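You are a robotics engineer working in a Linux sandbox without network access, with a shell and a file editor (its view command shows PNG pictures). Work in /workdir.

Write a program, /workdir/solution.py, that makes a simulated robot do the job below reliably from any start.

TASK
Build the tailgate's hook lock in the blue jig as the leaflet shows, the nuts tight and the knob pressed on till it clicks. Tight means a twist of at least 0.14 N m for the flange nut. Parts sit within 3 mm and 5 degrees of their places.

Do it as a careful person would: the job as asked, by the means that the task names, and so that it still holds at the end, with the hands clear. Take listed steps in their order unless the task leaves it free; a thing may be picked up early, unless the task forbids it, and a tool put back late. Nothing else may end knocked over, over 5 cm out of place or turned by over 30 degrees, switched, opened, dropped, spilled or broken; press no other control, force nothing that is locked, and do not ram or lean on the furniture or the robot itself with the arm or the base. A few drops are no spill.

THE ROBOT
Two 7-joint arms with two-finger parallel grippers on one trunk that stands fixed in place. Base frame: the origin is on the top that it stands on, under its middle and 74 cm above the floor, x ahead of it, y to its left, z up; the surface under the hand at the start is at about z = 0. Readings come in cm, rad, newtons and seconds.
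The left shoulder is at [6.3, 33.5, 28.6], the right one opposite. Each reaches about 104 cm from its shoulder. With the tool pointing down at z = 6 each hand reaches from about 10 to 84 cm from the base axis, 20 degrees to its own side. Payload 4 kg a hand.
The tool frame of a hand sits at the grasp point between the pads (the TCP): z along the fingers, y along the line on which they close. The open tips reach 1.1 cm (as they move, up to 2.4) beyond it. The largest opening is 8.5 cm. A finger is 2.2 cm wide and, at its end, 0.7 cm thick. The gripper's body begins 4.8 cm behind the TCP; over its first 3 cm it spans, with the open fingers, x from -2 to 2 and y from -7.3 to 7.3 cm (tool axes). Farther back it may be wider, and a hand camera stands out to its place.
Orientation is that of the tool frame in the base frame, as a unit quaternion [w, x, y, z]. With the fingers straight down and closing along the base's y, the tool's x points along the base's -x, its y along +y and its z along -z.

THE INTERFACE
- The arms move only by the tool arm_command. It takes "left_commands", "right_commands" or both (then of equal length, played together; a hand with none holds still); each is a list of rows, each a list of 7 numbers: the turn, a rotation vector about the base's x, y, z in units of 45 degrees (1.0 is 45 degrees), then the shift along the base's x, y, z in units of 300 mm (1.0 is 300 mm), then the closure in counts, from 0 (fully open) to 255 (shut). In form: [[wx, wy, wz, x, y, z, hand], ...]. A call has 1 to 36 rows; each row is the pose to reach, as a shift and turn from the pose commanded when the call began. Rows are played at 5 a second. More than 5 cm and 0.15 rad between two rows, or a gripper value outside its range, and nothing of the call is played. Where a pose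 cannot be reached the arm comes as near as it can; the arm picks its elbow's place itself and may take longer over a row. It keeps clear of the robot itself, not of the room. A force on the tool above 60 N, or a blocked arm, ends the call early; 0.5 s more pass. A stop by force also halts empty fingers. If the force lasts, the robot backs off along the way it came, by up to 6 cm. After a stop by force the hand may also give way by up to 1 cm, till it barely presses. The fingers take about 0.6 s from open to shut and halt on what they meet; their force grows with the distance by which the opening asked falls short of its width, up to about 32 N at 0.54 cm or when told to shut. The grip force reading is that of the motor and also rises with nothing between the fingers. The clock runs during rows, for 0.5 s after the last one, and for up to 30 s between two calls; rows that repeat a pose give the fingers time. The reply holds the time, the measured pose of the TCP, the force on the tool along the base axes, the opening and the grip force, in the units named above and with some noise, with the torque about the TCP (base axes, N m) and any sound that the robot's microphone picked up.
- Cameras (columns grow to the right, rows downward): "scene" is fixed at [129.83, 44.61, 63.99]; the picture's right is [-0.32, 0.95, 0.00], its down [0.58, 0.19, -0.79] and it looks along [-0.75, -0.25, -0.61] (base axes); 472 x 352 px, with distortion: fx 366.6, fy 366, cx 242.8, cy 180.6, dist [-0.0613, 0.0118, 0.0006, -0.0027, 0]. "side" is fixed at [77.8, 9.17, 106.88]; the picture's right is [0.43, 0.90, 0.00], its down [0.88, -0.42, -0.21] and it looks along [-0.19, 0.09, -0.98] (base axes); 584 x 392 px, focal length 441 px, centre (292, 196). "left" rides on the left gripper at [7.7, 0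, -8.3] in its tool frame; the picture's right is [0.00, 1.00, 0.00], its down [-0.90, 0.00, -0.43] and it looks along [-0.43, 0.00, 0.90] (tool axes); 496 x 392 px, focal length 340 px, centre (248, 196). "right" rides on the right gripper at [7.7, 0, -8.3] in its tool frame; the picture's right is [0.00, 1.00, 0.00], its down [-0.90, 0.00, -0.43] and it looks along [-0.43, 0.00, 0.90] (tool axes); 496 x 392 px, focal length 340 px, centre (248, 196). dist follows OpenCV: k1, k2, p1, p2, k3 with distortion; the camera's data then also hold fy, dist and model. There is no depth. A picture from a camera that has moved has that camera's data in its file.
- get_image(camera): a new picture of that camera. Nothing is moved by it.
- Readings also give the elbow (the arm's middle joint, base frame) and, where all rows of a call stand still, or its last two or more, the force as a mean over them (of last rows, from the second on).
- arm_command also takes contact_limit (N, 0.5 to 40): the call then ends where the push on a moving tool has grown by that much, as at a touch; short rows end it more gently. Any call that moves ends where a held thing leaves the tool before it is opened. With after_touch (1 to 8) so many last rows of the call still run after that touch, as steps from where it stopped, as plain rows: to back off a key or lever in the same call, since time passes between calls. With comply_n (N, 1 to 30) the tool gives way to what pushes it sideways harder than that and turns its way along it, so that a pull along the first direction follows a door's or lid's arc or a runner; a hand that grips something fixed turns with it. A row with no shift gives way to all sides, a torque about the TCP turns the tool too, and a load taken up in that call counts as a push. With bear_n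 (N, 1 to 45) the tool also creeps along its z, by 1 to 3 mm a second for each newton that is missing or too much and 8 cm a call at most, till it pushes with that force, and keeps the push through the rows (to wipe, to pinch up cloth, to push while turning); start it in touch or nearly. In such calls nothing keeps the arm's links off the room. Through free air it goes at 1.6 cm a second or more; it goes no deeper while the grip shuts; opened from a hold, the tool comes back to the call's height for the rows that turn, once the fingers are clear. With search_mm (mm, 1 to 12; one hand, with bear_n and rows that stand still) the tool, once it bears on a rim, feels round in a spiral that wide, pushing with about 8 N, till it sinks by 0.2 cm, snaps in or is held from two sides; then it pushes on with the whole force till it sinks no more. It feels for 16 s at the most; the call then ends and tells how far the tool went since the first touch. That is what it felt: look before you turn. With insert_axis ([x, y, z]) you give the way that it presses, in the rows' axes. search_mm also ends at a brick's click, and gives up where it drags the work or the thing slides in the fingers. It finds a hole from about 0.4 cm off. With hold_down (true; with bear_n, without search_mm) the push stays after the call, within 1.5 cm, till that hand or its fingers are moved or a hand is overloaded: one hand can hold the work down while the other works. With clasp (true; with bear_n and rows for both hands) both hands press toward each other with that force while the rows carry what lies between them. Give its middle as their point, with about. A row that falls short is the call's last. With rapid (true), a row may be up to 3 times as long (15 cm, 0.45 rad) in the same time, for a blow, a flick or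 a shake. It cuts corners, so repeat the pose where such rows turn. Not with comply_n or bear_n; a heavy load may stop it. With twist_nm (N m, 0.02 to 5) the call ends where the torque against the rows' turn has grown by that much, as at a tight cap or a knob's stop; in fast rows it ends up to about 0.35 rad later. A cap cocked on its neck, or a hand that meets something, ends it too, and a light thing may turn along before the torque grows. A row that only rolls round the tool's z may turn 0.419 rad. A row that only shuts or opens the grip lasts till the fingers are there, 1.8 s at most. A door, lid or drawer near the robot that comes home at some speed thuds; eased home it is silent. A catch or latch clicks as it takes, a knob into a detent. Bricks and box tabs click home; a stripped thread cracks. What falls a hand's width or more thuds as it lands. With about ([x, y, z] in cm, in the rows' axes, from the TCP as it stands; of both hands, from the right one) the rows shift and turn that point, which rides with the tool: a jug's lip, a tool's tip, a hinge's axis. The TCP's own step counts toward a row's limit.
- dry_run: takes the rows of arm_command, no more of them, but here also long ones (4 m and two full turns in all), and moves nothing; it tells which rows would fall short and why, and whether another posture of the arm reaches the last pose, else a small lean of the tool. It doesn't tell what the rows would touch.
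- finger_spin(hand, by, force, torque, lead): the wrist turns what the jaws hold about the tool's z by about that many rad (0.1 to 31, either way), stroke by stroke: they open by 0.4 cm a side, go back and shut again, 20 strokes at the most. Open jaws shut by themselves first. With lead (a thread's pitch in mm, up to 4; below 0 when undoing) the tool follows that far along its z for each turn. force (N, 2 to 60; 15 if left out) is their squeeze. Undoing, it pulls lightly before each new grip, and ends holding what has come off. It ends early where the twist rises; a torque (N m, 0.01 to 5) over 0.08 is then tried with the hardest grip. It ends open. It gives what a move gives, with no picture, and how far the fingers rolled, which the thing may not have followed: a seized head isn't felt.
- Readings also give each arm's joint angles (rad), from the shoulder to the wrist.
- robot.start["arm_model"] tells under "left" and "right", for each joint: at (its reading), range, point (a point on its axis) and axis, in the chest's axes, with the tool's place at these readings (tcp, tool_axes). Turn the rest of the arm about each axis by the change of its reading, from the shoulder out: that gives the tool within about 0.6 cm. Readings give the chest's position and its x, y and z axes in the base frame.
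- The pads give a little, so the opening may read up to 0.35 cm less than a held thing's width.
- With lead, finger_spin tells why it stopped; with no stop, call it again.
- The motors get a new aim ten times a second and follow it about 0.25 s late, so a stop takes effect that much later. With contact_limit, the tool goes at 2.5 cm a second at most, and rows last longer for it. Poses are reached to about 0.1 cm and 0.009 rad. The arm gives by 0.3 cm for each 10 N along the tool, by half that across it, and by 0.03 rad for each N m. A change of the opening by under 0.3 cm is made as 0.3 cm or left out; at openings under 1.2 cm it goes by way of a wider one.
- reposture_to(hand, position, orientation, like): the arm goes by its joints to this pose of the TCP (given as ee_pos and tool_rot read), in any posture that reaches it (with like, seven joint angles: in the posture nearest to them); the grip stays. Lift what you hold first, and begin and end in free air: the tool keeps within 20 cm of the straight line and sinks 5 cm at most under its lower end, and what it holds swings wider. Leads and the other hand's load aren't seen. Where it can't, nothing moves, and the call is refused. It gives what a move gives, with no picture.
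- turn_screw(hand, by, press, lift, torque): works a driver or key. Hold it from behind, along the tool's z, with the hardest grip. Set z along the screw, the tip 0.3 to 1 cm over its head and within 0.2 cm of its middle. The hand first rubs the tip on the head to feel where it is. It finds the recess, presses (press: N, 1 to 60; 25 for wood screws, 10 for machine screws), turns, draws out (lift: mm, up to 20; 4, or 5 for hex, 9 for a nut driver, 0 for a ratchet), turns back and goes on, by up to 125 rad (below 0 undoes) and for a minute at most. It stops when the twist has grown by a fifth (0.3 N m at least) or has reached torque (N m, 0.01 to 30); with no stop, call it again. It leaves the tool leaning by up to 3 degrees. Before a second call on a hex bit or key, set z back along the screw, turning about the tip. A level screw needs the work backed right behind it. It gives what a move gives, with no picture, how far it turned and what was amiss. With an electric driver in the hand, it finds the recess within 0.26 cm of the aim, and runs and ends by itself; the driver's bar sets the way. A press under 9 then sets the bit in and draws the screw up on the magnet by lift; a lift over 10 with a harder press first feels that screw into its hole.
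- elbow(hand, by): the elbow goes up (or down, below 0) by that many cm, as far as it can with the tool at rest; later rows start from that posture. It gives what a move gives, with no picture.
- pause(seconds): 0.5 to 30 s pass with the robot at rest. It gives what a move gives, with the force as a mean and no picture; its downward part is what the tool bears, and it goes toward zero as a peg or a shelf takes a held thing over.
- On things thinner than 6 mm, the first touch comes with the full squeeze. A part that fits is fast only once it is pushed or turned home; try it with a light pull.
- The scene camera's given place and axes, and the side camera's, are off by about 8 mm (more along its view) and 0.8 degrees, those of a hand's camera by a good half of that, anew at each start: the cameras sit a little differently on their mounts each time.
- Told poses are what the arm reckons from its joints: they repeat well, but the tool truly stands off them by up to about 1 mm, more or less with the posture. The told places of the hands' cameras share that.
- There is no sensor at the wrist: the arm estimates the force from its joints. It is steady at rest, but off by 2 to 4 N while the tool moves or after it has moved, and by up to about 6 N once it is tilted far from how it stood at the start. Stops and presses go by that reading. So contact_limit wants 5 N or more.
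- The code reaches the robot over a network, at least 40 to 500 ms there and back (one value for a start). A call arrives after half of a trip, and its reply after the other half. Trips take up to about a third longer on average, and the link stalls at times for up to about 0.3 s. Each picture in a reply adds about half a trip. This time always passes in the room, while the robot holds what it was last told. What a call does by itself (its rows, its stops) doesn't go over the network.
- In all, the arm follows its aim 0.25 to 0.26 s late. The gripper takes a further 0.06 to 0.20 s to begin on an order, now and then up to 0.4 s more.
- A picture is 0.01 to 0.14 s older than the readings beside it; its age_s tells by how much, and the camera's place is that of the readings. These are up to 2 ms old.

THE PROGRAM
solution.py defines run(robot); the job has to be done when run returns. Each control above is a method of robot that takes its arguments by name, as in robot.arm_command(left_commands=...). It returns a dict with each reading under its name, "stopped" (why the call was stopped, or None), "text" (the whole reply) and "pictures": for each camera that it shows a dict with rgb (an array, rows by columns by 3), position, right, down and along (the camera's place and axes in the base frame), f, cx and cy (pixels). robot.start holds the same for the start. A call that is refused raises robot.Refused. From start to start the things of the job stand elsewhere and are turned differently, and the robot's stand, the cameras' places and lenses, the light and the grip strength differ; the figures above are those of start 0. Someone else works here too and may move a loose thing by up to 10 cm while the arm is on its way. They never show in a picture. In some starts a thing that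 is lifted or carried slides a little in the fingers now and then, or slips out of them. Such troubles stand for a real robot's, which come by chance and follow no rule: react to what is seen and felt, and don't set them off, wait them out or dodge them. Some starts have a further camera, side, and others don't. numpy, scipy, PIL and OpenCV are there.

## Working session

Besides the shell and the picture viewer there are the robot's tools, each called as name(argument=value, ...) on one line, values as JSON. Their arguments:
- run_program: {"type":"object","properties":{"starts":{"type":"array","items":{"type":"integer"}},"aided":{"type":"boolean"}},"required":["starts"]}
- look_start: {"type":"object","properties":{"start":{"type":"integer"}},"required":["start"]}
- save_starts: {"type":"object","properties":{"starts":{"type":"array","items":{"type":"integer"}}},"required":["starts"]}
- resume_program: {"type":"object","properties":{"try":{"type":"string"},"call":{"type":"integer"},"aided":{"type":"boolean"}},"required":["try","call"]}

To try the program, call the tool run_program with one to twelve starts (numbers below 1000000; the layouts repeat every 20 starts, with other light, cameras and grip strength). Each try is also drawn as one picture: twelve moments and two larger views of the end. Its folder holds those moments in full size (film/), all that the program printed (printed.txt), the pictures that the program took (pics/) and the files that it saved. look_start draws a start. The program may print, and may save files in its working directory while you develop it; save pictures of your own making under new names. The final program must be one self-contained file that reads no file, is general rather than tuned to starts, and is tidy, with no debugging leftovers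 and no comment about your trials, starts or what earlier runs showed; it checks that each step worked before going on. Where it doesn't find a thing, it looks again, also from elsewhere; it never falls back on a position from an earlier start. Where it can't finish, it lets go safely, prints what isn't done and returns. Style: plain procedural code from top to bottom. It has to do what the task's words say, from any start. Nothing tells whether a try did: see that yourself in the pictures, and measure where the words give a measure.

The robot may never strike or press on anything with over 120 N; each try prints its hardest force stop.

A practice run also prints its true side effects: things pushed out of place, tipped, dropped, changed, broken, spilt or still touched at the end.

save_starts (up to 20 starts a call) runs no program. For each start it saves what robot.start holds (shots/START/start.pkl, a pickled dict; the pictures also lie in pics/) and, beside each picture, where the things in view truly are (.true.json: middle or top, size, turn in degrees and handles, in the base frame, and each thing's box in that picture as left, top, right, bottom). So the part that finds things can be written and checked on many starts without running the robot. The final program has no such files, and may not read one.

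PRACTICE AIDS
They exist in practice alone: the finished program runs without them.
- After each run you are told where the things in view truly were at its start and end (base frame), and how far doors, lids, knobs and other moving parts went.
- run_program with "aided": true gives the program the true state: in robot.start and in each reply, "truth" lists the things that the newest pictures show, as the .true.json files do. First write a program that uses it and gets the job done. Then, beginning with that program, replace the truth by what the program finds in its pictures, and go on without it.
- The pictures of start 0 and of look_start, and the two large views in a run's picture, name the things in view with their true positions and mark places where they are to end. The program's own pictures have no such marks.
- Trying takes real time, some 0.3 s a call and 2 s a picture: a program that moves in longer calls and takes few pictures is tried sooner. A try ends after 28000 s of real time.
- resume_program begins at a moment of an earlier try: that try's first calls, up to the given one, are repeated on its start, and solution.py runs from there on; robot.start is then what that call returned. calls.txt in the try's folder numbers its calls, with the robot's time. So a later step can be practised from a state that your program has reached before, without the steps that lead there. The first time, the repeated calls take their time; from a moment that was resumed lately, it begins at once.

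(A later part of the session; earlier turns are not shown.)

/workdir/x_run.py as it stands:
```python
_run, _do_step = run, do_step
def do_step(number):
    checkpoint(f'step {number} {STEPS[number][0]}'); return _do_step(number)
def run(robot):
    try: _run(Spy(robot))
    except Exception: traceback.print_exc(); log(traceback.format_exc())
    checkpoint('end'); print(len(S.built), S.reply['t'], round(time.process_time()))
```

run_program(starts=[88,89,90,91,92,93,94,95,116,97,98,99])

```text
start 88: the program ran to its end; ended at 1689 s after 611 calls; force stops 0; side effects: none; picture: runs/034_start88/film.png
truly, at the start (base frame, cm): back plate middle [81.0, 0.5, 2.8], turned -74.0 degrees; lock hook middle [78.1, 19.4, 0.5], turned 141.0 degrees; lock lever middle [93.3, 25.5, 1.4], turned 158.0 degrees; link bar middle [62.2, 33.8, 0.4], turned 161.0 degrees; pivot bush middle [13.5, 5.3, 1.7], turned -13.0 degrees; thrust washer middle [51.0, 31.5, 1.4], turned 180.0 degrees; spacer collar middle [37.0, 35.9, 0.9], turned 124.0 degrees; link pin middle [27.5, 33.0, 3.9], turned 180.0 degrees; pivot bush middle [29.2, 28.2, 1.7], turned -173.0 degrees; thrust washer middle [44.5, 32.0, 1.4], turned -176.0 degrees; spacer collar middle [18.8, 23.5, 0.9], turned 154.0 degrees; link pin middle [22.0, 33.0, 3.9], turned -180.0 degrees; rubber buffer middle [11.9, 19.3, 1.7], turned -118.0 degrees; cover plate middle [24.3, 12.5, 1.2], turned -173.0 degrees; safety pin middle [20.1, -7.1, 0.8], turned 36.0 degrees; flange nut middle [6.7, 12.7, 0.7], turned -100.0 degrees
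truly, at the end (base frame, cm): back plate middle [49.2, 15.9, 3.8], turned 180.0 degrees; lock hook middle [58.0, 16.5, 2.2], turned 180.0 degrees; lock lever middle [42.3, 17.0, 3.1], turned -179.0 degrees; link bar middle [50.0, 18.9, 3.1], turned -180.0 degrees; pivot bush middle [54.2, 15.7, 2.9], turned 178.0 degrees; thrust washer middle [54.3, 15.8, 1.5], turned 44.0 degrees; spacer collar middle [54.2, 15.7, 3.6], turned -177.0 degrees; link pin middle [53.4, 18.9, 3.1], turned 64.0 degrees; pivot bush middle [45.8, 15.8, 3.0], turned -29.0 degrees; thrust washer middle [45.8, 15.8, 1.5], turned -122.0 degrees; spacer collar middle [45.8, 15.8, 3.6], turned 64.0 degrees; link pin middle [46.7, 18.9, 3.1], turned 30.0 degrees; rubber buffer middle [50.0, 13.1, 3.0], turned -155.0 degrees; cover plate middle [48.7, 16.2, 5.8], turned 179.0 degrees; safety pin middle [42.7, 15.8, 4.0], turned 115.0 degrees; flange nut middle [50.0, 13.1, 5.6], turned -47.0 degrees
The lock is built.

start 89: the program ran to its end; ended at 1632 s after 616 calls; force stops 0; side effects: none; picture: runs/034_start89/film.png
truly, at the start (base frame, cm): back plate middle [88.7, 13.8, 2.8], turned -130.0 degrees; lock hook middle [74.9, 31.6, 0.5], turned 81.0 degrees; lock lever middle [94.3, 31.4, 1.4], turned -176.0 degrees; link bar middle [63.0, 34.6, 0.4], turned 148.0 degrees; pivot bush middle [32.4, 30.3, 1.7], turned 156.0 degrees; thrust washer middle [51.0, 31.5, 1.4], turned 180.0 degrees; spacer collar middle [39.9, 3.8, 0.9], turned 137.0 degrees; link pin middle [27.5, 33.0, 3.9], turned 180.0 degrees; pivot bush middle [51.7, 26.1, 1.7], turned -60.0 degrees; thrust washer middle [45.0, 31.5, 1.4], turned 180.0 degrees; spacer collar middle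 [12.3, 23.0, 0.9], turned -51.0 degrees; rubber buffer middle [20.0, 22.7, 1.7], turned 100.0 degrees; cover plate middle [17.4, -2.3, 1.2], turned -65.0 degrees; safety pin middle [27.3, 25.1, 0.8], turned -83.0 degrees; flange nut middle [0.3, 23.1, 0.7], turned 58.0 degrees; flange nut middle [46.7, 5.1, 0.7], turned -26.0 degrees
truly, at the end (base frame, cm): back plate middle [49.2, 15.9, 3.8], turned 180.0 degrees; lock hook middle [58.0, 16.4, 2.2], turned 180.0 degrees; lock lever middle [42.3, 17.0, 3.1], turned -180.0 degrees; link bar middle [50.0, 18.9, 3.1], turned -180.0 degrees; pivot bush middle [45.8, 15.8, 3.0], turned 160.0 degrees; thrust washer middle [54.2, 15.7, 1.5], turned -76.0 degrees; spacer collar middle [54.2, 15.7, 3.6], turned 122.0 degrees; link pin middle [53.4, 19.0, 3.1], turned 122.0 degrees; pivot bush middle [54.3, 15.7, 3.0], turned -151.0 degrees; thrust washer middle [45.8, 15.7, 1.5], turned 88.0 degrees; spacer collar middle [45.8, 15.8, 3.6], turned 101.0 degrees; rubber buffer middle [50.0, 13.1, 3.0], turned 66.0 degrees; cover plate middle [48.7, 16.2, 5.8], turned 180.0 degrees; safety pin middle [42.7, 15.8, 4.0], turned -92.0 degrees; flange nut middle [50.0, 13.1, 5.6], turned 70.0 degrees; flange nut middle [54.2, 15.7, 5.6], turned 74.0 degrees
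The lock is built.

start 90: the program ran to its end; ended at 1499 s after 572 calls; force stops 0; side effects: none; picture: runs/034_start90/film.png
truly, at the start (base frame, cm): back plate middle [85.3, 7.1, 2.8], turned -105.0 degrees; lock hook middle [76.7, 24.7, 0.5], turned 179.0 degrees; lock lever middle [90.1, 25.6, 1.4], turned 90.0 degrees; link bar middle [60.3, 28.3, 0.4], turned 67.0 degrees; pivot bush middle [30.3, 25.0, 1.7], turned -142.0 degrees; thrust washer middle [51.0, 31.5, 1.4], turned 180.0 degrees; spacer collar middle [24.9, 27.0, 0.9], turned 81.0 degrees; link pin middle [27.5, 33.0, 3.9], turned 180.0 degrees; pivot bush middle [35.3, 36.1, 1.7], turned -142.0 degrees; thrust washer middle [45.0, 31.5, 1.4], turned 180.0 degrees; spacer collar middle [-0.3, 23.5, 0.9], turned 47.0 degrees; link pin middle [22.0, 33.0, 3.9], turned -180.0 degrees; rubber buffer middle [39.6, 5.1, 1.7], turned -38.0 degrees; cover plate middle [19.9, 8.1, 1.2], turned -180.0 degrees; safety pin middle [32.8, 19.5, 1.3], turned -100.0 degrees; flange nut middle [25.2, 20.6, 0.7], turned -2.0 degrees
truly, at the end (base frame, cm): back plate middle [49.2, 15.9, 3.8], turned 180.0 degrees; lock hook middle [58.0, 16.5, 2.2], turned -179.0 degrees; lock lever middle [42.3, 17.0, 3.1], turned -179.0 degrees; link bar middle [50.0, 18.9, 3.1], turned 0.0 degrees; pivot bush middle [45.8, 15.7, 3.0], turned -133.0 degrees; thrust washer middle [54.2, 15.7, 1.5], turned 73.0 degrees; spacer collar middle [54.2, 15.7, 3.6], turned -154.0 degrees; link pin middle [46.6, 19.0, 3.1], turned 40.0 degrees; pivot bush middle [54.2, 15.7, 3.0], turned 42.0 degrees; thrust washer middle [45.8, 15.7, 1.5], turned 30.0 degrees; link pin middle [53.4, 18.9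, 3.1], turned 150.0 degrees; rubber buffer middle [50.0, 13.1, 3.0], turned 41.0 degrees; cover plate middle [48.7, 16.2, 5.8], turned 180.0 degrees; safety pin middle [42.7, 15.7, 4.0], turned 109.0 degrees; flange nut middle [49.9, 13.1, 5.6], turned -46.0 degrees; flange nut middle [54.2, 15.7, 5.6], turned -166.0 degrees
The lock is built.

start 91: the program ran to its end; ended at 1479 s after 569 calls; force stops 0; side effects: none; picture: runs/034_start91/film.png
truly, at the start (base frame, cm): back plate middle [87.8, 4.8, 2.8], turned 29.0 degrees; lock hook middle [73.0, 30.1, 0.5], turned 8.0 degrees; lock lever middle [86.3, 28.4, 1.4], turned 76.0 degrees; link bar middle [62.5, 29.8, 0.4], turned -112.0 degrees; pivot bush middle [44.7, 34.2, 1.7], turned -7.0 degrees; thrust washer middle [56.0, 31.5, 1.4], turned 180.0 degrees; spacer collar middle [38.6, 35.2, 0.9], turned 122.0 degrees; link pin middle [32.5, 33.0, 3.9], turned 180.0 degrees; pivot bush middle [56.7, 6.1, 1.7], turned -60.0 degrees; thrust washer middle [49.7, 31.6, 1.4], turned 179.0 degrees; spacer collar middle [15.8, 25.4, 0.9], turned 101.0 degrees; link pin middle [27.0, 33.0, 3.9], turned -180.0 degrees; rubber buffer middle [11.3, 19.4, 1.7], turned 45.0 degrees; cover plate middle [26.3, 10.4, 1.2], turned 10.0 degrees; safety pin middle [5.1, 20.4, 0.8], turned -14.0 degrees; flange nut middle [46.0, 3.3, 0.7], turned -163.0 degrees
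truly, at the end (base frame, cm): back plate middle [54.2, 15.9, 3.8], turned 180.0 degrees; lock hook middle [63.0, 16.4, 2.2], turned 179.0 degrees; lock lever middle [47.3, 17.0, 3.1], turned -180.0 degrees; link bar middle [55.1, 18.9, 3.1], turned 1.0 degrees; pivot bush middle [59.2, 15.7, 2.9], turned -27.0 degrees; thrust washer middle [59.2, 15.8, 1.5], turned 60.0 degrees; spacer collar middle [59.2, 15.7, 3.6], turned 48.0 degrees; link pin middle [58.4, 18.9, 3.1], turned -33.0 degrees; pivot bush middle [50.8, 15.7, 3.0], turned -45.0 degrees; thrust washer middle [50.8, 15.7, 1.5], turned 45.0 degrees; spacer collar middle [50.8, 15.7, 3.6], turned -122.0 degrees; link pin middle [51.7, 18.9, 3.1], turned 29.0 degrees; rubber buffer middle [55.0, 13.1, 3.0], turned 26.0 degrees; cover plate middle [53.7, 16.1, 5.8], turned 180.0 degrees; safety pin middle [47.8, 15.7, 4.0], turned 161.0 degrees; flange nut middle [59.2, 15.7, 5.6], turned -107.0 degrees
The lock is built.

start 92: the program ran to its end; ended at 1550 s after 585 calls; force stops 4, the hardest at 76 N; side effects: none; picture: runs/034_start92/film.png
truly, at the start (base frame, cm): back plate middle [14.2, 0.6, 2.8], turned -62.0 degrees; lock hook middle [22.8, -28.0, 0.5], turned 33.0 degrees; lock lever middle [31.6, -7.0, 1.4], turned 60.0 degrees; link bar middle [37.8, -31.1, 0.4], turned 81.0 degrees; pivot bush middle [53.5, -26.1, 1.7], turned -173.0 degrees; thrust washer middle [49.0, -31.5, 1.4], turned 0.0 degrees; spacer collar middle [98.9, -7.8, 0.9], turned -48.0 degrees; link pin middle [72.5, -33.0, 3.9], turned 0.0 degrees; pivot bush middle [76.8, -28.0, 1.7], turned -122.0 degrees; thrust washer middle [54.8, -31.0, 1.4], turned 1.0 degrees; spacer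 collar middle [79.8, -23.5, 0.9], turned 58.0 degrees; link pin middle [78.0, -33.0, 3.9], turned 0.0 degrees; rubber buffer middle [60.9, -1.3, 1.7], turned 156.0 degrees; cover plate middle [85.5, -8.3, 1.2], turned -118.0 degrees; safety pin middle [65.2, -30.2, 0.8], turned -153.0 degrees; flange nut middle [70.8, -10.3, 0.7], turned 91.0 degrees
truly, at the end (base frame, cm): back plate middle [50.7, -15.9, 3.8], turned 0.0 degrees; lock hook middle [42.0, -16.5, 2.2], turned 0.0 degrees; lock lever middle [57.7, -17.0, 3.1], turned 1.0 degrees; pivot bush middle [45.7, -15.7, 2.9], turned 87.0 degrees; thrust washer middle [54.2, -15.7, 1.5], turned 61.0 degrees; spacer collar middle [54.1, -15.7, 3.6], turned 23.0 degrees; link pin middle [53.4, -19.0, 3.1], turned -5.0 degrees; pivot bush middle [54.1, -15.7, 3.0], turned -1.0 degrees; thrust washer middle [45.7, -15.7, 1.5], turned 149.0 degrees; spacer collar middle [45.8, -15.7, 3.6], turned 174.0 degrees; link pin middle [46.6, -18.9, 3.1], turned -23.0 degrees; rubber buffer middle [49.9, -13.2, 3.0], turned 42.0 degrees; cover plate middle [51.3, -16.2, 5.8], turned 0.0 degrees; safety pin middle [57.3, -15.7, 4.0], turned 78.0 degrees; flange nut middle [54.1, -15.7, 5.6], turned 135.0 degrees; flange nut middle [49.9, -13.1, 5.6], turned -168.0 degrees
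The lock is built.

start 93: the program ran to its end; ended at 1769 s after 712 calls; force stops 0; side effects: none; picture: runs/034_start93/film.png
truly, at the start (base frame, cm): back plate middle [17.5, -3.6, 2.8], turned 46.0 degrees; lock hook middle [13.7, -21.5, 0.5], turned 93.0 degrees; lock lever middle [28.4, -30.3, 1.4], turned -19.0 degrees; link bar middle [38.7, -5.7, 0.4], turned -138.0 degrees; pivot bush middle [42.3, -33.1, 1.7], turned 169.0 degrees; thrust washer middle [49.0, -32.0, 1.4], turned 9.0 degrees; spacer collar middle [89.9, -26.7, 0.9], turned 55.0 degrees; link pin middle [72.5, -33.0, 3.9], turned 0.0 degrees; pivot bush middle [76.2, -2.4, 1.7], turned -25.0 degrees; thrust washer middle [55.3, -31.7, 1.4], turned 2.0 degrees; spacer collar middle [74.4, -6.6, 0.9], turned 73.0 degrees; link pin middle [78.0, -33.0, 3.9], turned 0.0 degrees; rubber buffer middle [53.0, -2.8, 1.7], turned 139.0 degrees; cover plate middle [75.0, -15.0, 1.2], turned 4.0 degrees; safety pin middle [61.0, -33.4, 0.8], turned 37.0 degrees; flange nut middle [75.9, -38.1, 0.7], turned -20.0 degrees
truly, at the end (base frame, cm): back plate middle [50.8, -15.9, 3.8], turned -1.0 degrees; lock hook middle [42.0, -16.4, 2.2], turned 0.0 degrees; lock lever middle [57.6, -17.1, 3.1], turned -1.0 degrees; link bar middle [50.0, -18.9, 3.1], turned -1.0 degrees; pivot bush middle [45.8, -15.6, 2.9], turned 15.0 degrees; thrust washer middle [54.2, -15.7, 1.5], turned -171.0 degrees; spacer collar middle [54.1, -15.7, 3.6], turned 161.0 degrees; link pin middle [53.3, -18.9, 3.1], turned -163.0 degrees; pivot bush middle [54.2, -15.7, 3.0], turned 129.0 degrees; thrust washer middle [45.8, -15.6, 1.5], turned 179.0 degrees; spacer collar middle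 [45.7, -15.6, 3.6], turned 106.0 degrees; link pin middle [46.6, -18.8, 3.1], turned -16.0 degrees; rubber buffer middle [50.0, -13.1, 3.0], turned 96.0 degrees; cover plate middle [51.3, -16.2, 5.8], turned -1.0 degrees; safety pin middle [57.3, -15.8, 4.0], turned 105.0 degrees; flange nut middle [54.2, -15.7, 5.6], turned 12.0 degrees
The lock is built.

start 94: the program ran to its end; ended at 1525 s after 557 calls; force stops 0; side effects: none; picture: runs/034_start94/film.png
truly, at the start (base frame, cm): back plate middle [86.4, 9.0, 2.8], turned -159.0 degrees; lock hook middle [77.1, 27.1, 0.5], turned 176.0 degrees; lock lever middle [79.9, 36.2, 1.4], turned -174.0 degrees; link bar middle [68.9, 9.4, 0.4], turned 35.0 degrees; pivot bush middle [15.6, 22.8, 1.7], turned 155.0 degrees; thrust washer middle [51.0, 31.5, 1.4], turned 180.0 degrees; spacer collar middle [10.6, 26.0, 0.9], turned -138.0 degrees; link pin middle [27.5, 33.0, 3.9], turned 180.0 degrees; pivot bush middle [58.1, 28.0, 1.7], turned -152.0 degrees; thrust washer middle [45.4, 31.9, 1.4], turned -175.0 degrees; spacer collar middle [32.2, 35.9, 0.9], turned -75.0 degrees; link pin middle [22.0, 33.0, 3.9], turned -180.0 degrees; rubber buffer middle [65.8, 37.4, 1.7], turned -95.0 degrees; cover plate middle [14.6, -3.5, 1.2], turned -143.0 degrees; safety pin middle [36.9, 30.5, 0.8], turned -51.0 degrees; flange nut middle [24.1, 25.6, 0.7], turned 31.0 degrees
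truly, at the end (base frame, cm): back plate middle [49.2, 15.9, 3.8], turned 180.0 degrees; lock hook middle [58.0, 16.5, 2.2], turned 180.0 degrees; lock lever middle [42.2, 17.1, 3.1], turned 180.0 degrees; link bar middle [50.0, 19.0, 3.1], turned 1.0 degrees; pivot bush middle [45.8, 15.8, 3.0], turned -78.0 degrees; thrust washer middle [54.3, 15.7, 1.5], turned -179.0 degrees; spacer collar middle [45.8, 15.8, 3.6], turned 12.0 degrees; thrust washer middle [45.9, 15.8, 1.5], turned 13.0 degrees; spacer collar middle [54.3, 15.7, 3.6], turned 150.0 degrees; rubber buffer middle [50.0, 13.1, 3.0], turned 40.0 degrees; cover plate middle [48.7, 16.1, 5.8], turned 180.0 degrees; safety pin middle [42.7, 15.7, 4.0], turned -180.0 degrees; flange nut middle [50.0, 13.1, 5.6], turned -49.0 degrees; flange nut middle [45.8, 15.7, 5.6], turned 73.0 degrees; flange nut middle [54.2, 15.7, 5.6], turned 13.0 degrees; lever knob middle [37.8, 15.8, 4.6], turned -50.0 degrees
The lock is built.

start 95: the program ran to its end; ended at 1457 s after 583 calls; force stops 0; side effects: none; picture: runs/034_start95/film.png
truly, at the start (base frame, cm): back plate middle [78.0, 7.3, 2.8], turned -9.0 degrees; lock hook middle [73.8, 22.9, 0.5], turned -122.0 degrees; lock lever middle [90.8, 24.2, 1.4], turned -116.0 degrees; link bar middle [55.6, 36.1, 0.4], turned -11.0 degrees; pivot bush middle [28.4, 20.7, 1.7], turned 42.0 degrees; thrust washer middle [51.0, 31.5, 1.4], turned 180.0 degrees; spacer collar middle [8.7, 0.8, 0.9], turned -164.0 degrees; link pin middle [27.5, 33.0, 3.9], turned 180.0 degrees; pivot bush middle [11.7, 25.3, 1.7], turned 43.0 degrees; thrust washer middle [45.0, 31.5, 1.4], turned 180.0 degrees; spacer collar middle [23.5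, -4.5, 0.9], turned -169.0 degrees; link pin middle [22.0, 33.0, 3.9], turned -180.0 degrees; rubber buffer middle [57.1, 27.6, 1.7], turned -8.0 degrees; cover plate middle [22.8, 7.6, 1.2], turned -178.0 degrees; safety pin middle [30.6, 27.6, 0.8], turned -102.0 degrees; flange nut middle [39.8, 25.8, 0.7], turned -52.0 degrees
truly, at the end (base frame, cm): back plate middle [49.3, 15.9, 3.8], turned 180.0 degrees; lock hook middle [58.0, 16.5, 2.2], turned 180.0 degrees; lock lever middle [42.3, 17.1, 3.1], turned 179.0 degrees; link bar middle [50.0, 18.9, 3.1], turned 2.0 degrees; pivot bush middle [54.2, 15.8, 2.9], turned -15.0 degrees; thrust washer middle [54.2, 15.8, 1.5], turned 90.0 degrees; spacer collar middle [45.8, 15.7, 3.6], turned -106.0 degrees; link pin middle [53.4, 19.0, 3.1], turned 124.0 degrees; pivot bush middle [45.9, 15.7, 3.0], turned 55.0 degrees; thrust washer middle [45.9, 15.8, 1.5], turned -107.0 degrees; spacer collar middle [54.2, 15.8, 3.6], turned -105.0 degrees; link pin middle [46.7, 18.8, 3.1], turned 35.0 degrees; rubber buffer middle [50.1, 13.1, 3.0], turned 140.0 degrees; cover plate middle [48.8, 16.2, 5.8], turned 180.0 degrees; safety pin middle [42.8, 15.7, 4.0], turned -175.0 degrees; flange nut middle [45.9, 15.8, 5.6], turned -168.0 degrees
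The lock is built.

start 116: the program ran to its end; ended at 2190 s after 747 calls; force stops 0; side effects: none; picture: runs/034_start116/film.png
truly, at the start (base frame, cm): back plate middle [23.9, -7.4, 2.8], turned 9.0 degrees; lock hook middle [27.0, -27.7, 0.5], turned -74.0 degrees; lock lever middle [5.9, -20.9, 1.4], turned 169.0 degrees; link bar middle [59.2, -33.6, 0.4], turned 111.0 degrees; pivot bush middle [43.7, -33.4, 1.7], turned 125.0 degrees; thrust washer middle [49.0, -31.5, 1.4], turned 0.0 degrees; spacer collar middle [76.2, -20.4, 0.9], turned 59.0 degrees; link pin middle [72.5, -33.0, 3.9], turned 0.0 degrees; pivot bush middle [65.2, -23.7, 1.7], turned 41.0 degrees; thrust washer middle [55.0, -31.5, 1.4], turned 0.0 degrees; spacer collar middle [72.2, -28.4, 0.9], turned 169.0 degrees; link pin middle [78.0, -33.0, 3.9], turned 0.0 degrees; rubber buffer middle [85.5, -23.1, 1.7], turned -76.0 degrees; cover plate middle [80.5, -1.1, 1.2], turned 173.0 degrees; safety pin middle [88.0, -17.7, 0.8], turned 134.0 degrees; flange nut middle [66.1, -34.9, 0.7], turned 28.0 degrees
truly, at the end (base frame, cm): back plate middle [50.8, -15.9, 3.8], turned 0.0 degrees; lock hook middle [42.0, -16.5, 2.2], turned 0.0 degrees; lock lever middle [57.7, -17.1, 3.1], turned 0.0 degrees; link bar middle [50.0, -19.0, 3.1], turned 0.0 degrees; pivot bush middle [45.8, -15.8, 2.9], turned -58.0 degrees; thrust washer middle [54.2, -15.8, 1.5], turned 30.0 degrees; spacer collar middle [45.8, -15.8, 3.6], turned 161.0 degrees; link pin middle [46.6, -19.0, 3.1], turned -169.0 degrees; thrust washer middle [45.8, -15.7, 1.5], turned -90.0 degrees; spacer collar middle [54.2, -15.8, 3.6], turned -158.0 degrees; link pin middle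 [53.4, -19.0, 3.1], turned -79.0 degrees; rubber buffer middle [50.0, -13.2, 3.0], turned -145.0 degrees; cover plate middle [51.3, -16.3, 5.8], turned 0.0 degrees; safety pin middle [57.3, -15.8, 4.0], turned -139.0 degrees; flange nut middle [45.8, -15.8, 5.6], turned 73.0 degrees; flange nut middle [54.2, -15.8, 5.6], turned -167.0 degrees
The lock is built.

start 97: the program ran to its end; ended at 1393 s after 575 calls; force stops 0; side effects: none; picture: runs/034_start97/film.png
truly, at the start (base frame, cm): back plate middle [15.8, -8.7, 2.8], turned -177.0 degrees; lock hook middle [23.7, -23.7, 0.5], turned -7.0 degrees; lock lever middle [19.7, -34.7, 1.4], turned 158.0 degrees; link bar middle [36.5, -29.9, 0.4], turned -167.0 degrees; pivot bush middle [81.6, -14.1, 1.7], turned 53.0 degrees; thrust washer middle [49.0, -31.5, 1.4], turned 0.0 degrees; spacer collar middle [55.1, -5.4, 0.9], turned 154.0 degrees; link pin middle [72.5, -33.0, 3.9], turned 0.0 degrees; pivot bush middle [68.9, -19.8, 1.7], turned 62.0 degrees; thrust washer middle [55.0, -31.5, 1.4], turned 0.0 degrees; spacer collar middle [74.3, -19.5, 0.9], turned -1.0 degrees; link pin middle [78.0, -33.0, 3.9], turned 0.0 degrees; rubber buffer middle [69.4, -25.9, 1.7], turned -80.0 degrees; cover plate middle [80.0, 4.8, 1.2], turned 79.0 degrees; safety pin middle [75.3, -26.9, 0.8], turned -22.0 degrees; flange nut middle [92.3, -34.5, 0.7], turned -166.0 degrees
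truly, at the end (base frame, cm): back plate middle [50.8, -15.9, 3.8], turned 0.0 degrees; lock hook middle [42.0, -16.4, 2.2], turned 0.0 degrees; lock lever middle [57.8, -17.0, 3.1], turned 0.0 degrees; link bar middle [50.0, -18.9, 3.1], turned -180.0 degrees; pivot bush middle [54.2, -15.7, 3.0], turned 169.0 degrees; thrust washer middle [54.1, -15.7, 1.5], turned 0.0 degrees; spacer collar middle [45.7, -15.7, 3.6], turned 177.0 degrees; link pin middle [53.4, -18.9, 3.1], turned -177.0 degrees; pivot bush middle [45.8, -15.7, 3.0], turned -153.0 degrees; thrust washer middle [45.8, -15.7, 1.5], turned 75.0 degrees; spacer collar middle [54.2, -15.7, 3.6], turned -15.0 degrees; link pin middle [46.6, -18.9, 3.1], turned 79.0 degrees; rubber buffer middle [50.0, -13.1, 3.0], turned -107.0 degrees; cover plate middle [51.2, -16.2, 5.8], turned 0.0 degrees; safety pin middle [57.3, -15.7, 4.0], turned 169.0 degrees; flange nut middle [50.0, -13.1, 5.6], turned -108.0 degrees
The lock is built.

start 98: the program ran to its end; ended at 1577 s after 628 calls; force stops 0; side effects: none; picture: runs/034_start98/film.png
truly, at the start (base frame, cm): back plate middle [78.1, 8.4, 2.8], turned -173.0 degrees; lock hook middle [73.5, 21.0, 0.5], turned -176.0 degrees; lock lever middle [83.3, 31.9, 1.4], turned -155.0 degrees; link bar middle [71.0, 35.3, 0.4], turned -138.0 degrees; pivot bush middle [57.4, 24.5, 1.7], turned 156.0 degrees; thrust washer middle [51.0, 31.5, 1.4], turned 180.0 degrees; spacer collar middle [39.9, 25.7, 0.9], turned 143.0 degrees; link pin middle [27.5, 33.0, 3.9], turned 180.0 degrees; pivot bush middle [25.2, 23.1, 1.7], turned 89.0 degrees; thrust washer middle [45.0, 31.5, 1.4], turned 180.0 degrees; spacer collar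 middle [9.9, 10.3, 0.9], turned -38.0 degrees; link pin middle [22.0, 33.0, 3.9], turned -180.0 degrees; rubber buffer middle [15.5, 23.6, 1.7], turned -122.0 degrees; cover plate middle [22.9, 11.9, 1.2], turned -4.0 degrees; safety pin middle [1.2, 9.4, 0.8], turned -112.0 degrees; flange nut middle [5.9, 25.6, 0.7], turned -80.0 degrees
truly, at the end (base frame, cm): back plate middle [49.2, 15.9, 3.8], turned 180.0 degrees; lock hook middle [57.9, 16.4, 2.2], turned -180.0 degrees; lock lever middle [42.3, 17.1, 3.1], turned 180.0 degrees; link bar middle [50.0, 18.9, 3.1], turned -1.0 degrees; pivot bush middle [54.2, 15.7, 2.9], turned 44.0 degrees; thrust washer middle [54.2, 15.7, 1.5], turned -90.0 degrees; spacer collar middle [54.2, 15.7, 3.6], turned -24.0 degrees; link pin middle [53.4, 18.9, 3.1], turned 123.0 degrees; pivot bush middle [45.8, 15.7, 3.0], turned 56.0 degrees; thrust washer middle [45.7, 15.7, 1.5], turned 58.0 degrees; spacer collar middle [45.9, 15.7, 3.6], turned 83.0 degrees; link pin middle [46.6, 19.0, 3.1], turned 30.0 degrees; rubber buffer middle [50.0, 13.1, 3.0], turned -158.0 degrees; cover plate middle [48.7, 16.2, 5.8], turned 180.0 degrees; safety pin middle [42.7, 15.8, 4.0], turned -166.0 degrees; flange nut middle [50.0, 13.1, 5.6], turned 10.0 degrees
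The lock is built.

start 99: the program ran to its end; ended at 1482 s after 570 calls; force stops 0; side effects: none; picture: runs/034_start99/film.png
truly, at the start (base frame, cm): back plate middle [79.6, 7.9, 2.8], turned -98.0 degrees; lock hook middle [69.5, 29.3, 0.5], turned 24.0 degrees; lock lever middle [87.7, 23.7, 1.4], turned -45.0 degrees; link bar middle [84.8, 34.4, 0.4], turned 11.0 degrees; pivot bush middle [60.2, 27.5, 1.7], turned -150.0 degrees; thrust washer middle [51.0, 31.5, 1.4], turned 180.0 degrees; spacer collar middle [20.3, 20.5, 0.9], turned 165.0 degrees; link pin middle [27.5, 33.0, 3.9], turned 180.0 degrees; pivot bush middle [46.6, 36.5, 1.7], turned 60.0 degrees; thrust washer middle [44.5, 31.3, 1.4], turned -178.0 degrees; spacer collar middle [50.5, 24.0, 0.9], turned 96.0 degrees; link pin middle [22.0, 33.0, 3.9], turned -180.0 degrees; rubber buffer middle [30.9, 15.4, 1.7], turned 44.0 degrees; cover plate middle [19.6, 4.8, 1.2], turned -82.0 degrees; safety pin middle [36.2, 28.7, 0.8], turned -55.0 degrees; flange nut middle [26.1, 25.8, 0.7], turned 90.0 degrees
truly, at the end (base frame, cm): back plate middle [49.2, 15.9, 3.8], turned 179.0 degrees; lock hook middle [57.9, 16.4, 2.2], turned 180.0 degrees; lock lever middle [42.2, 17.0, 3.1], turned 180.0 degrees; link bar middle [49.9, 18.9, 3.1], turned 0.0 degrees; pivot bush middle [54.1, 15.6, 2.9], turned 59.0 degrees; thrust washer middle [54.1, 15.6, 1.5], turned -108.0 degrees; spacer collar middle [45.7, 15.8, 3.6], turned -74.0 degrees; link pin middle [46.5, 18.9, 3.1], turned 44.0 degrees; pivot bush middle [45.7, 15.7, 3.0], turned 24.0 degrees; thrust washer middle [45.7, 15.7, 1.5], turned 31.0 degrees; spacer collar middle [54.1, 15.6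, 3.6], turned 88.0 degrees; link pin middle [53.3, 18.9, 3.1], turned 151.0 degrees; rubber buffer middle [49.9, 13.1, 3.0], turned -77.0 degrees; cover plate middle [48.7, 16.2, 5.8], turned 179.0 degrees; safety pin middle [42.7, 15.8, 4.0], turned 161.0 degrees; flange nut middle [45.8, 15.7, 5.6], turned -45.0 degrees
The lock is built.
```

```bash
cd /workdir; ls runs/034_start92/ | head; grep -n -i "force\|stop" runs/034_start92/calls.txt | head -60; cat runs/034_start92/printed.txt | tail -20
```

```text
calls.txt
film
film.png
pics
printed.txt
solution.py
The lock is built.
```

```bash
cd /workdir; head -30 runs/034_start92/calls.txt | cut -c1-250; wc -l runs/034_start92/calls.txt; awk '{print $NF}' runs/034_start92/calls.txt | sort | uniq -c | sort -rn | head; ls runs/034_start92/pics | wc -l; ls runs/034_start92/film
```

```text
1 4.0 s arm_command
2 6.4 s arm_command
3 10.0 s reposture_to
4 10.1 s get_image
5 14.2 s reposture_to
6 14.3 s get_image
7 16.6 s arm_command
8 16.7 s get_image
9 21.7 s reposture_to
10 21.8 s get_image
11 23.7 s arm_command
12 23.8 s get_image
13 30.2 s reposture_to
14 30.3 s get_image
15 33.8 s reposture_to
16 33.9 s get_image
17 36.2 s arm_command
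18 36.3 s get_image
19 42.5 s reposture_to
20 42.6 s get_image
21 44.2 s arm_command
22 44.3 s get_image
23 47.2 s reposture_to
24 47.3 s get_image
25 49.1 s arm_command
26 49.2 s get_image
27 51.4 s arm_command
28 51.5 s get_image
29 53.9 s reposture_to
30 54.0 s get_image
585 runs/034_start92/calls.txt
    290 arm_command
    221 get_image
     65 reposture_to
      9 finger_spin
450
00_0s.png
01_42s.png
02_105s.png
03_132s.png
04_223s.png
05_319s.png
06_453s.png
07_637s.png
08_967s.png
09_1180s.png
10_1388s.png
11_1550s.png
```

View /workdir/runs/034_start92/film.png

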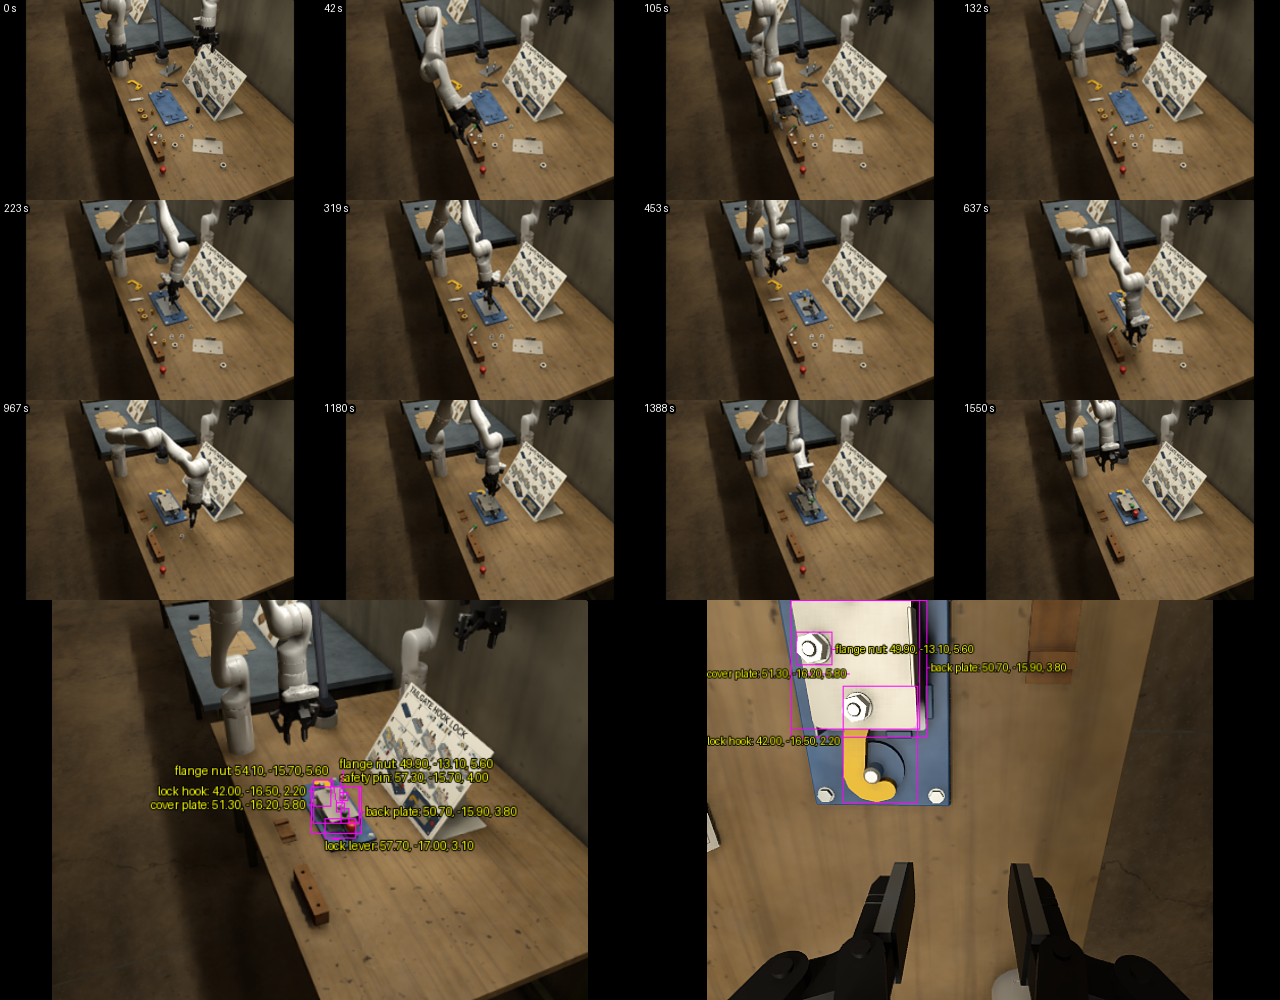

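```bash
cd /workdir; cat build.py; cat src/dev.py | head -120; cat src/x_run.py; md5sum solution.py final_034.py
```

```text
import sys,glob,re,ast
src=''.join(open(f).read() for f in sorted(glob.glob('/workdir/src/[a-y]_*.py')))
open('/workdir/core.py','w').write(src)
for f in sys.argv[1:]: src+='\n\n'+open(f).read()
if len(sys.argv) == 1:
    src = src.replace('def note(*words):\n    pass\n\n\n', '')
    src = re.sub(r'^ *note\(.*\n', '', src, flags=re.M); assert 'note(' not in src
    tree = ast.parse(src); names = [n.id for n in ast.walk(tree) if isinstance(n, ast.Name) and isinstance(n.ctx, ast.Load)]
    for n in tree.body:
        for d in ([n.name] if isinstance(n, (ast.FunctionDef, ast.ClassDef)) else [x.id for t in n.targets for x in ast.walk(t) if isinstance(x, ast.Name)] if isinstance(n, ast.Assign) else []):
            if d not in names and d != 'run': print('unused', d)
        if isinstance(n, ast.FunctionDef):
            loads = {x.id for x in ast.walk(n) if isinstance(x, ast.Name) and isinstance(x.ctx, ast.Load)}
            for x in ast.walk(n):
                v = x.id if isinstance(x, ast.Name) and isinstance(x.ctx, ast.Store) else x.arg if isinstance(x, ast.arg) else None
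                if v and v not in loads and v != '_': print('unused local', n.name, v)
    import builtins
    defined = {x.id for x in ast.walk(tree) if isinstance(x, ast.Name) and isinstance(x.ctx, ast.Store)} | {x.arg for x in ast.walk(tree) if isinstance(x, ast.arg)} | {x.name for x in ast.walk(tree) if isinstance(x, (ast.FunctionDef, ast.ClassDef))} | {a.asname or a.name for x in ast.walk(tree) if isinstance(x, (ast.Import, ast.ImportFrom)) for a in x.names} | set(dir(builtins))
    print('undefined', set(names) - defined, 'long', [k + 1 for k, l in enumerate(src.split('\n')) if len(l) > 120], 'lines', src.count('\n'))
open('/workdir/solution.py','w').write(src)
7e055a2f4069cea9c8d7a3356640fe9b  solution.py
7e055a2f4069cea9c8d7a3356640fe9b  final_034.pycat: src/dev.py: No such file or directory
cat: src/x_run.py: No such file or directory
```

```bash
cd /workdir; cat dev.py; cat x_run.py; cat sm.py; cat lg.sh
```

```text
import pickle, time, copy, os, traceback, glob
np.set_printoptions(precision=3, suppress=True, linewidth=200)
def log(*a):
    with open('log.txt', 'a') as f: print(*a, file=f)
def note(*a): log('   #', *[round(float(x), 3) if isinstance(x, (float, np.floating)) else x for x in a])
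def short(t):
    import re
    t = re.sub(r' \((left|right) hand\)', '', t).replace('the force on the tool changed by as much as was asked', 'TOUCH'); return re.sub('; the commanded pose.*', '', t)[:300]
class Spy:
    def __init__(s, robot, n=0): s.r = robot; s.start = robot.start; s.Refused = robot.Refused; s.n = n
    def __getattr__(s, name):
        def call(**kw):
            s.n += 1
            try: r = getattr(s.r, name)(**kw)
            except s.Refused as e:
                s.n -= 1; log(s.n, name, 'REFUSED', str(e)[:200], np.array(kw.get('position', 0)), np.array(kw.get('like', 0)), S.reply[S.hand + '_joint angles']); raise
            h = getattr(S, 'hand', 'left')
            if name == 'get_image': log(s.n, 'image', kw['camera']); s.truth = r.get('truth'); return r
            rows = kw.get(h + '_commands'); opt = {k: v for k, v in kw.items() if 'commands' not in k and k not in ('hand', 'orientation', 'like', 'position')}
            d = f"{len(rows)}r d={np.array(rows[-1][3:6]) * 30} w={np.array(rows[-1][:3]) * np.pi / 4} g={rows[-1][6]}" if rows else ''
            if h + '_ee_pos' in r:
                extra = [l for l in r['text'].split('\n') if l.strip() and not l.startswith(('left_', 'right_', 't:', 'chest', 'left joints', 'right joints', 'stop'))]
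                log(s.n, f"t={r['t']}", name[:6], d, opt or '', '->', r[h + '_ee_pos'], 'F', r[h + '_ft_force'], 'T', r[h + '_torque'], 'op', r[h + '_opening'], r[h + '_gripper_force'], short(r['stopped'] or ''), '|', ' / '.join(extra)[:400])
            return r
        return call
def state():
    d = {k: v for k, v in vars(S).items() if k not in ('robot', 'shapes', 'reply')}
    d['reply'] = {k: v for k, v in S.reply.items() if k not in ('pictures', 'truth')}; return d
def checkpoint(tag):
    os.makedirs('cp', exist_ok=True); pickle.dump(state(), open(f'cp/{S.robot.n}.pkl', 'wb')); log('CHECKPOINT', S.robot.n, tag)
def restore(robot, run, n):
    vars(S).clear(); vars(S).update(pickle.load(open(f'/workdir/runs/{run}/cp/{n}.pkl', 'rb'))); S.shapes = make_shapes(); S.robot = Spy(robot, n); S.aim = getattr(S, 'aim', tool())
_make_view, _snap = make_view, snap
def make_view(picture):
    global LAST; LAST = picture; return _make_view(picture)
def snap():
    v = _snap(); os.makedirs('views', exist_ok=True)
    pickle.dump(({k: x for k, x in LAST.items() if k != 'rgb'}, cv2.imencode('.png', LAST['rgb'])[1], v.opening, state()), open(f'views/{S.robot.n}.pkl', 'wb')); return v
def moment(q, load=0.0):
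    up, fo = np.sin(q[..., 1]), np.sin(q[..., 1] + q[..., 3]); T = pose_at(q); out = unit((T[..., :3, 3] - WRIST * T[..., :3, 2] - shoulder()) * (1, 1, 0))
    ha = (T[..., :3, 2] * out).sum(-1)
    return 9.81 * (2.05 * up + .97 * fo + .31 * ha) + load * (.4208 * up + .3143 * fo + .31 * ha)
def wide_grip(view):
    body, pose = S.shapes[S.held.kind], view.tool @ S.grip; pivot = view.tool @ frame((0, 0, tip_at(view.opening) - 0.9)); best = []
    for a in (0, -.1, .1, -.2, .2, -.3, .3):
        for b in (0, -.1, .1):
            p = pivot @ frame(turn=rot([b, a, 0])) @ inv(pivot) @ pose
            p = fit([(body, p)], [view], pivot, (.05, .05, .05, .05, .05, .05), reaches=(12, 8, 5, 3, 2, 1.5)) @ p; best.append((support(body, p, [view]), p))
    m, p = max(best, key=lambda x: x[0]); return m, change(np.eye(4), inv(pivot) @ p @ inv(pose) @ pivot)
_run, _do_step = run, do_step
def do_step(number):
    checkpoint(f'step {number} {STEPS[number][0]}'); return _do_step(number)
def run(robot):
    try: _run(Spy(robot))
    except Exception: traceback.print_exc(); log(traceback.format_exc())
    checkpoint('end'); print(len(S.built), S.reply['t'], round(time.process_time()))
import sys, glob, re
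for d in sorted(glob.glob(f'/workdir/runs/{sys.argv[1]}*')):
    pr = open(d + '/printed.txt').read().strip().split('\n'); out = []; n = 0; st = ''; stuck = 0; ref = 0; plans = 0; slide = 0
    for l in open(d + '/log.txt'):
        w = l.split()
        if not w: continue
        if w[0].isdigit(): n = w[0]
        if w[0] == 'CHECKPOINT': st = ''.join(w[3:5]); continue
        tag = f'{n}[{st}]'
        m = re.search(r'blocked|left the tool|thud|crack|Traceback|above 60|out of reach', l)
        if 'REFUSED' in l: ref += 1
        elif m and int(n) > 2: out.append(f'{tag}!{m.group(0)}')
        if w[0] != '#': continue
        nums = [float(x) for x in re.findall(r'-?\d+\.?\d*(?:e-?\d+)?', l.replace('float64', ''))]
        k = w[1]
        if k == 'stuck': stuck += 1
        if k == 'plan': plans += 1
        if k == 'grip' and len(nums) > 3 and abs(nums[3]) > .2: slide += 1
        if k == 'SLIPPED': out.append(f'{tag}SLIP{[round(x) for x in nums]}')
        if k == 'closer': out.append(f'{tag}closer({nums[1]:.0f},{nums[2]:.0f})->{nums[4] if len(nums) > 4 else None}')
        if k == 'missing' and '[]' not in l: out.append(l.strip()[2:])
        if k in ('still', 'settle', 'grip') and nums[0] < .5 or (k == 'review' and nums[0] < .6 and (w[-1] == 'True' or nums[0] < .5)): out.append(f'{tag}{k}{"" if k != "review" or w[-1] == "True" else "-" + w[2]}={nums[0]:.2f}')
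        if k == 'rolled' and not 34 < nums[0] < 42: out.append(f'{tag}rolled={nums[0]}')
        if k == 'seat' and (abs(nums[2]) > .25 or max(map(abs, nums[:2])) > .3): out.append(f'{tag}seat{nums[:3]}')
    print(d.split('/')[-1], '|', ' / '.join(pr[-2:])[:150], f'| plans {plans} stuck {stuck} refused {ref} slides {slide} |', ' '.join(out[:int(sys.argv[2]) if len(sys.argv) > 2 else 25]))
#!/bin/bash
# lg.sh run from to
awk -v a=${2:-0} -v b=${3:-99999} '{ if ($1 ~ /^[0-9]+$/) n=$1; if (n>=a && n<=b) print }' /workdir/runs/$1/log.txt | grep -v ' image ' | sed -e 's/ w=\[[^]]*\]//; s/ T \[[^]]*\]//; s/ arm_co//; s/ | $//; s/  */ /g; s/contact_limit/cl/; s/ (right hand)//; s/ (left hand)//; s/the force on the tool changed.*/TOUCH/' | cut -c1-${4:-260}
```

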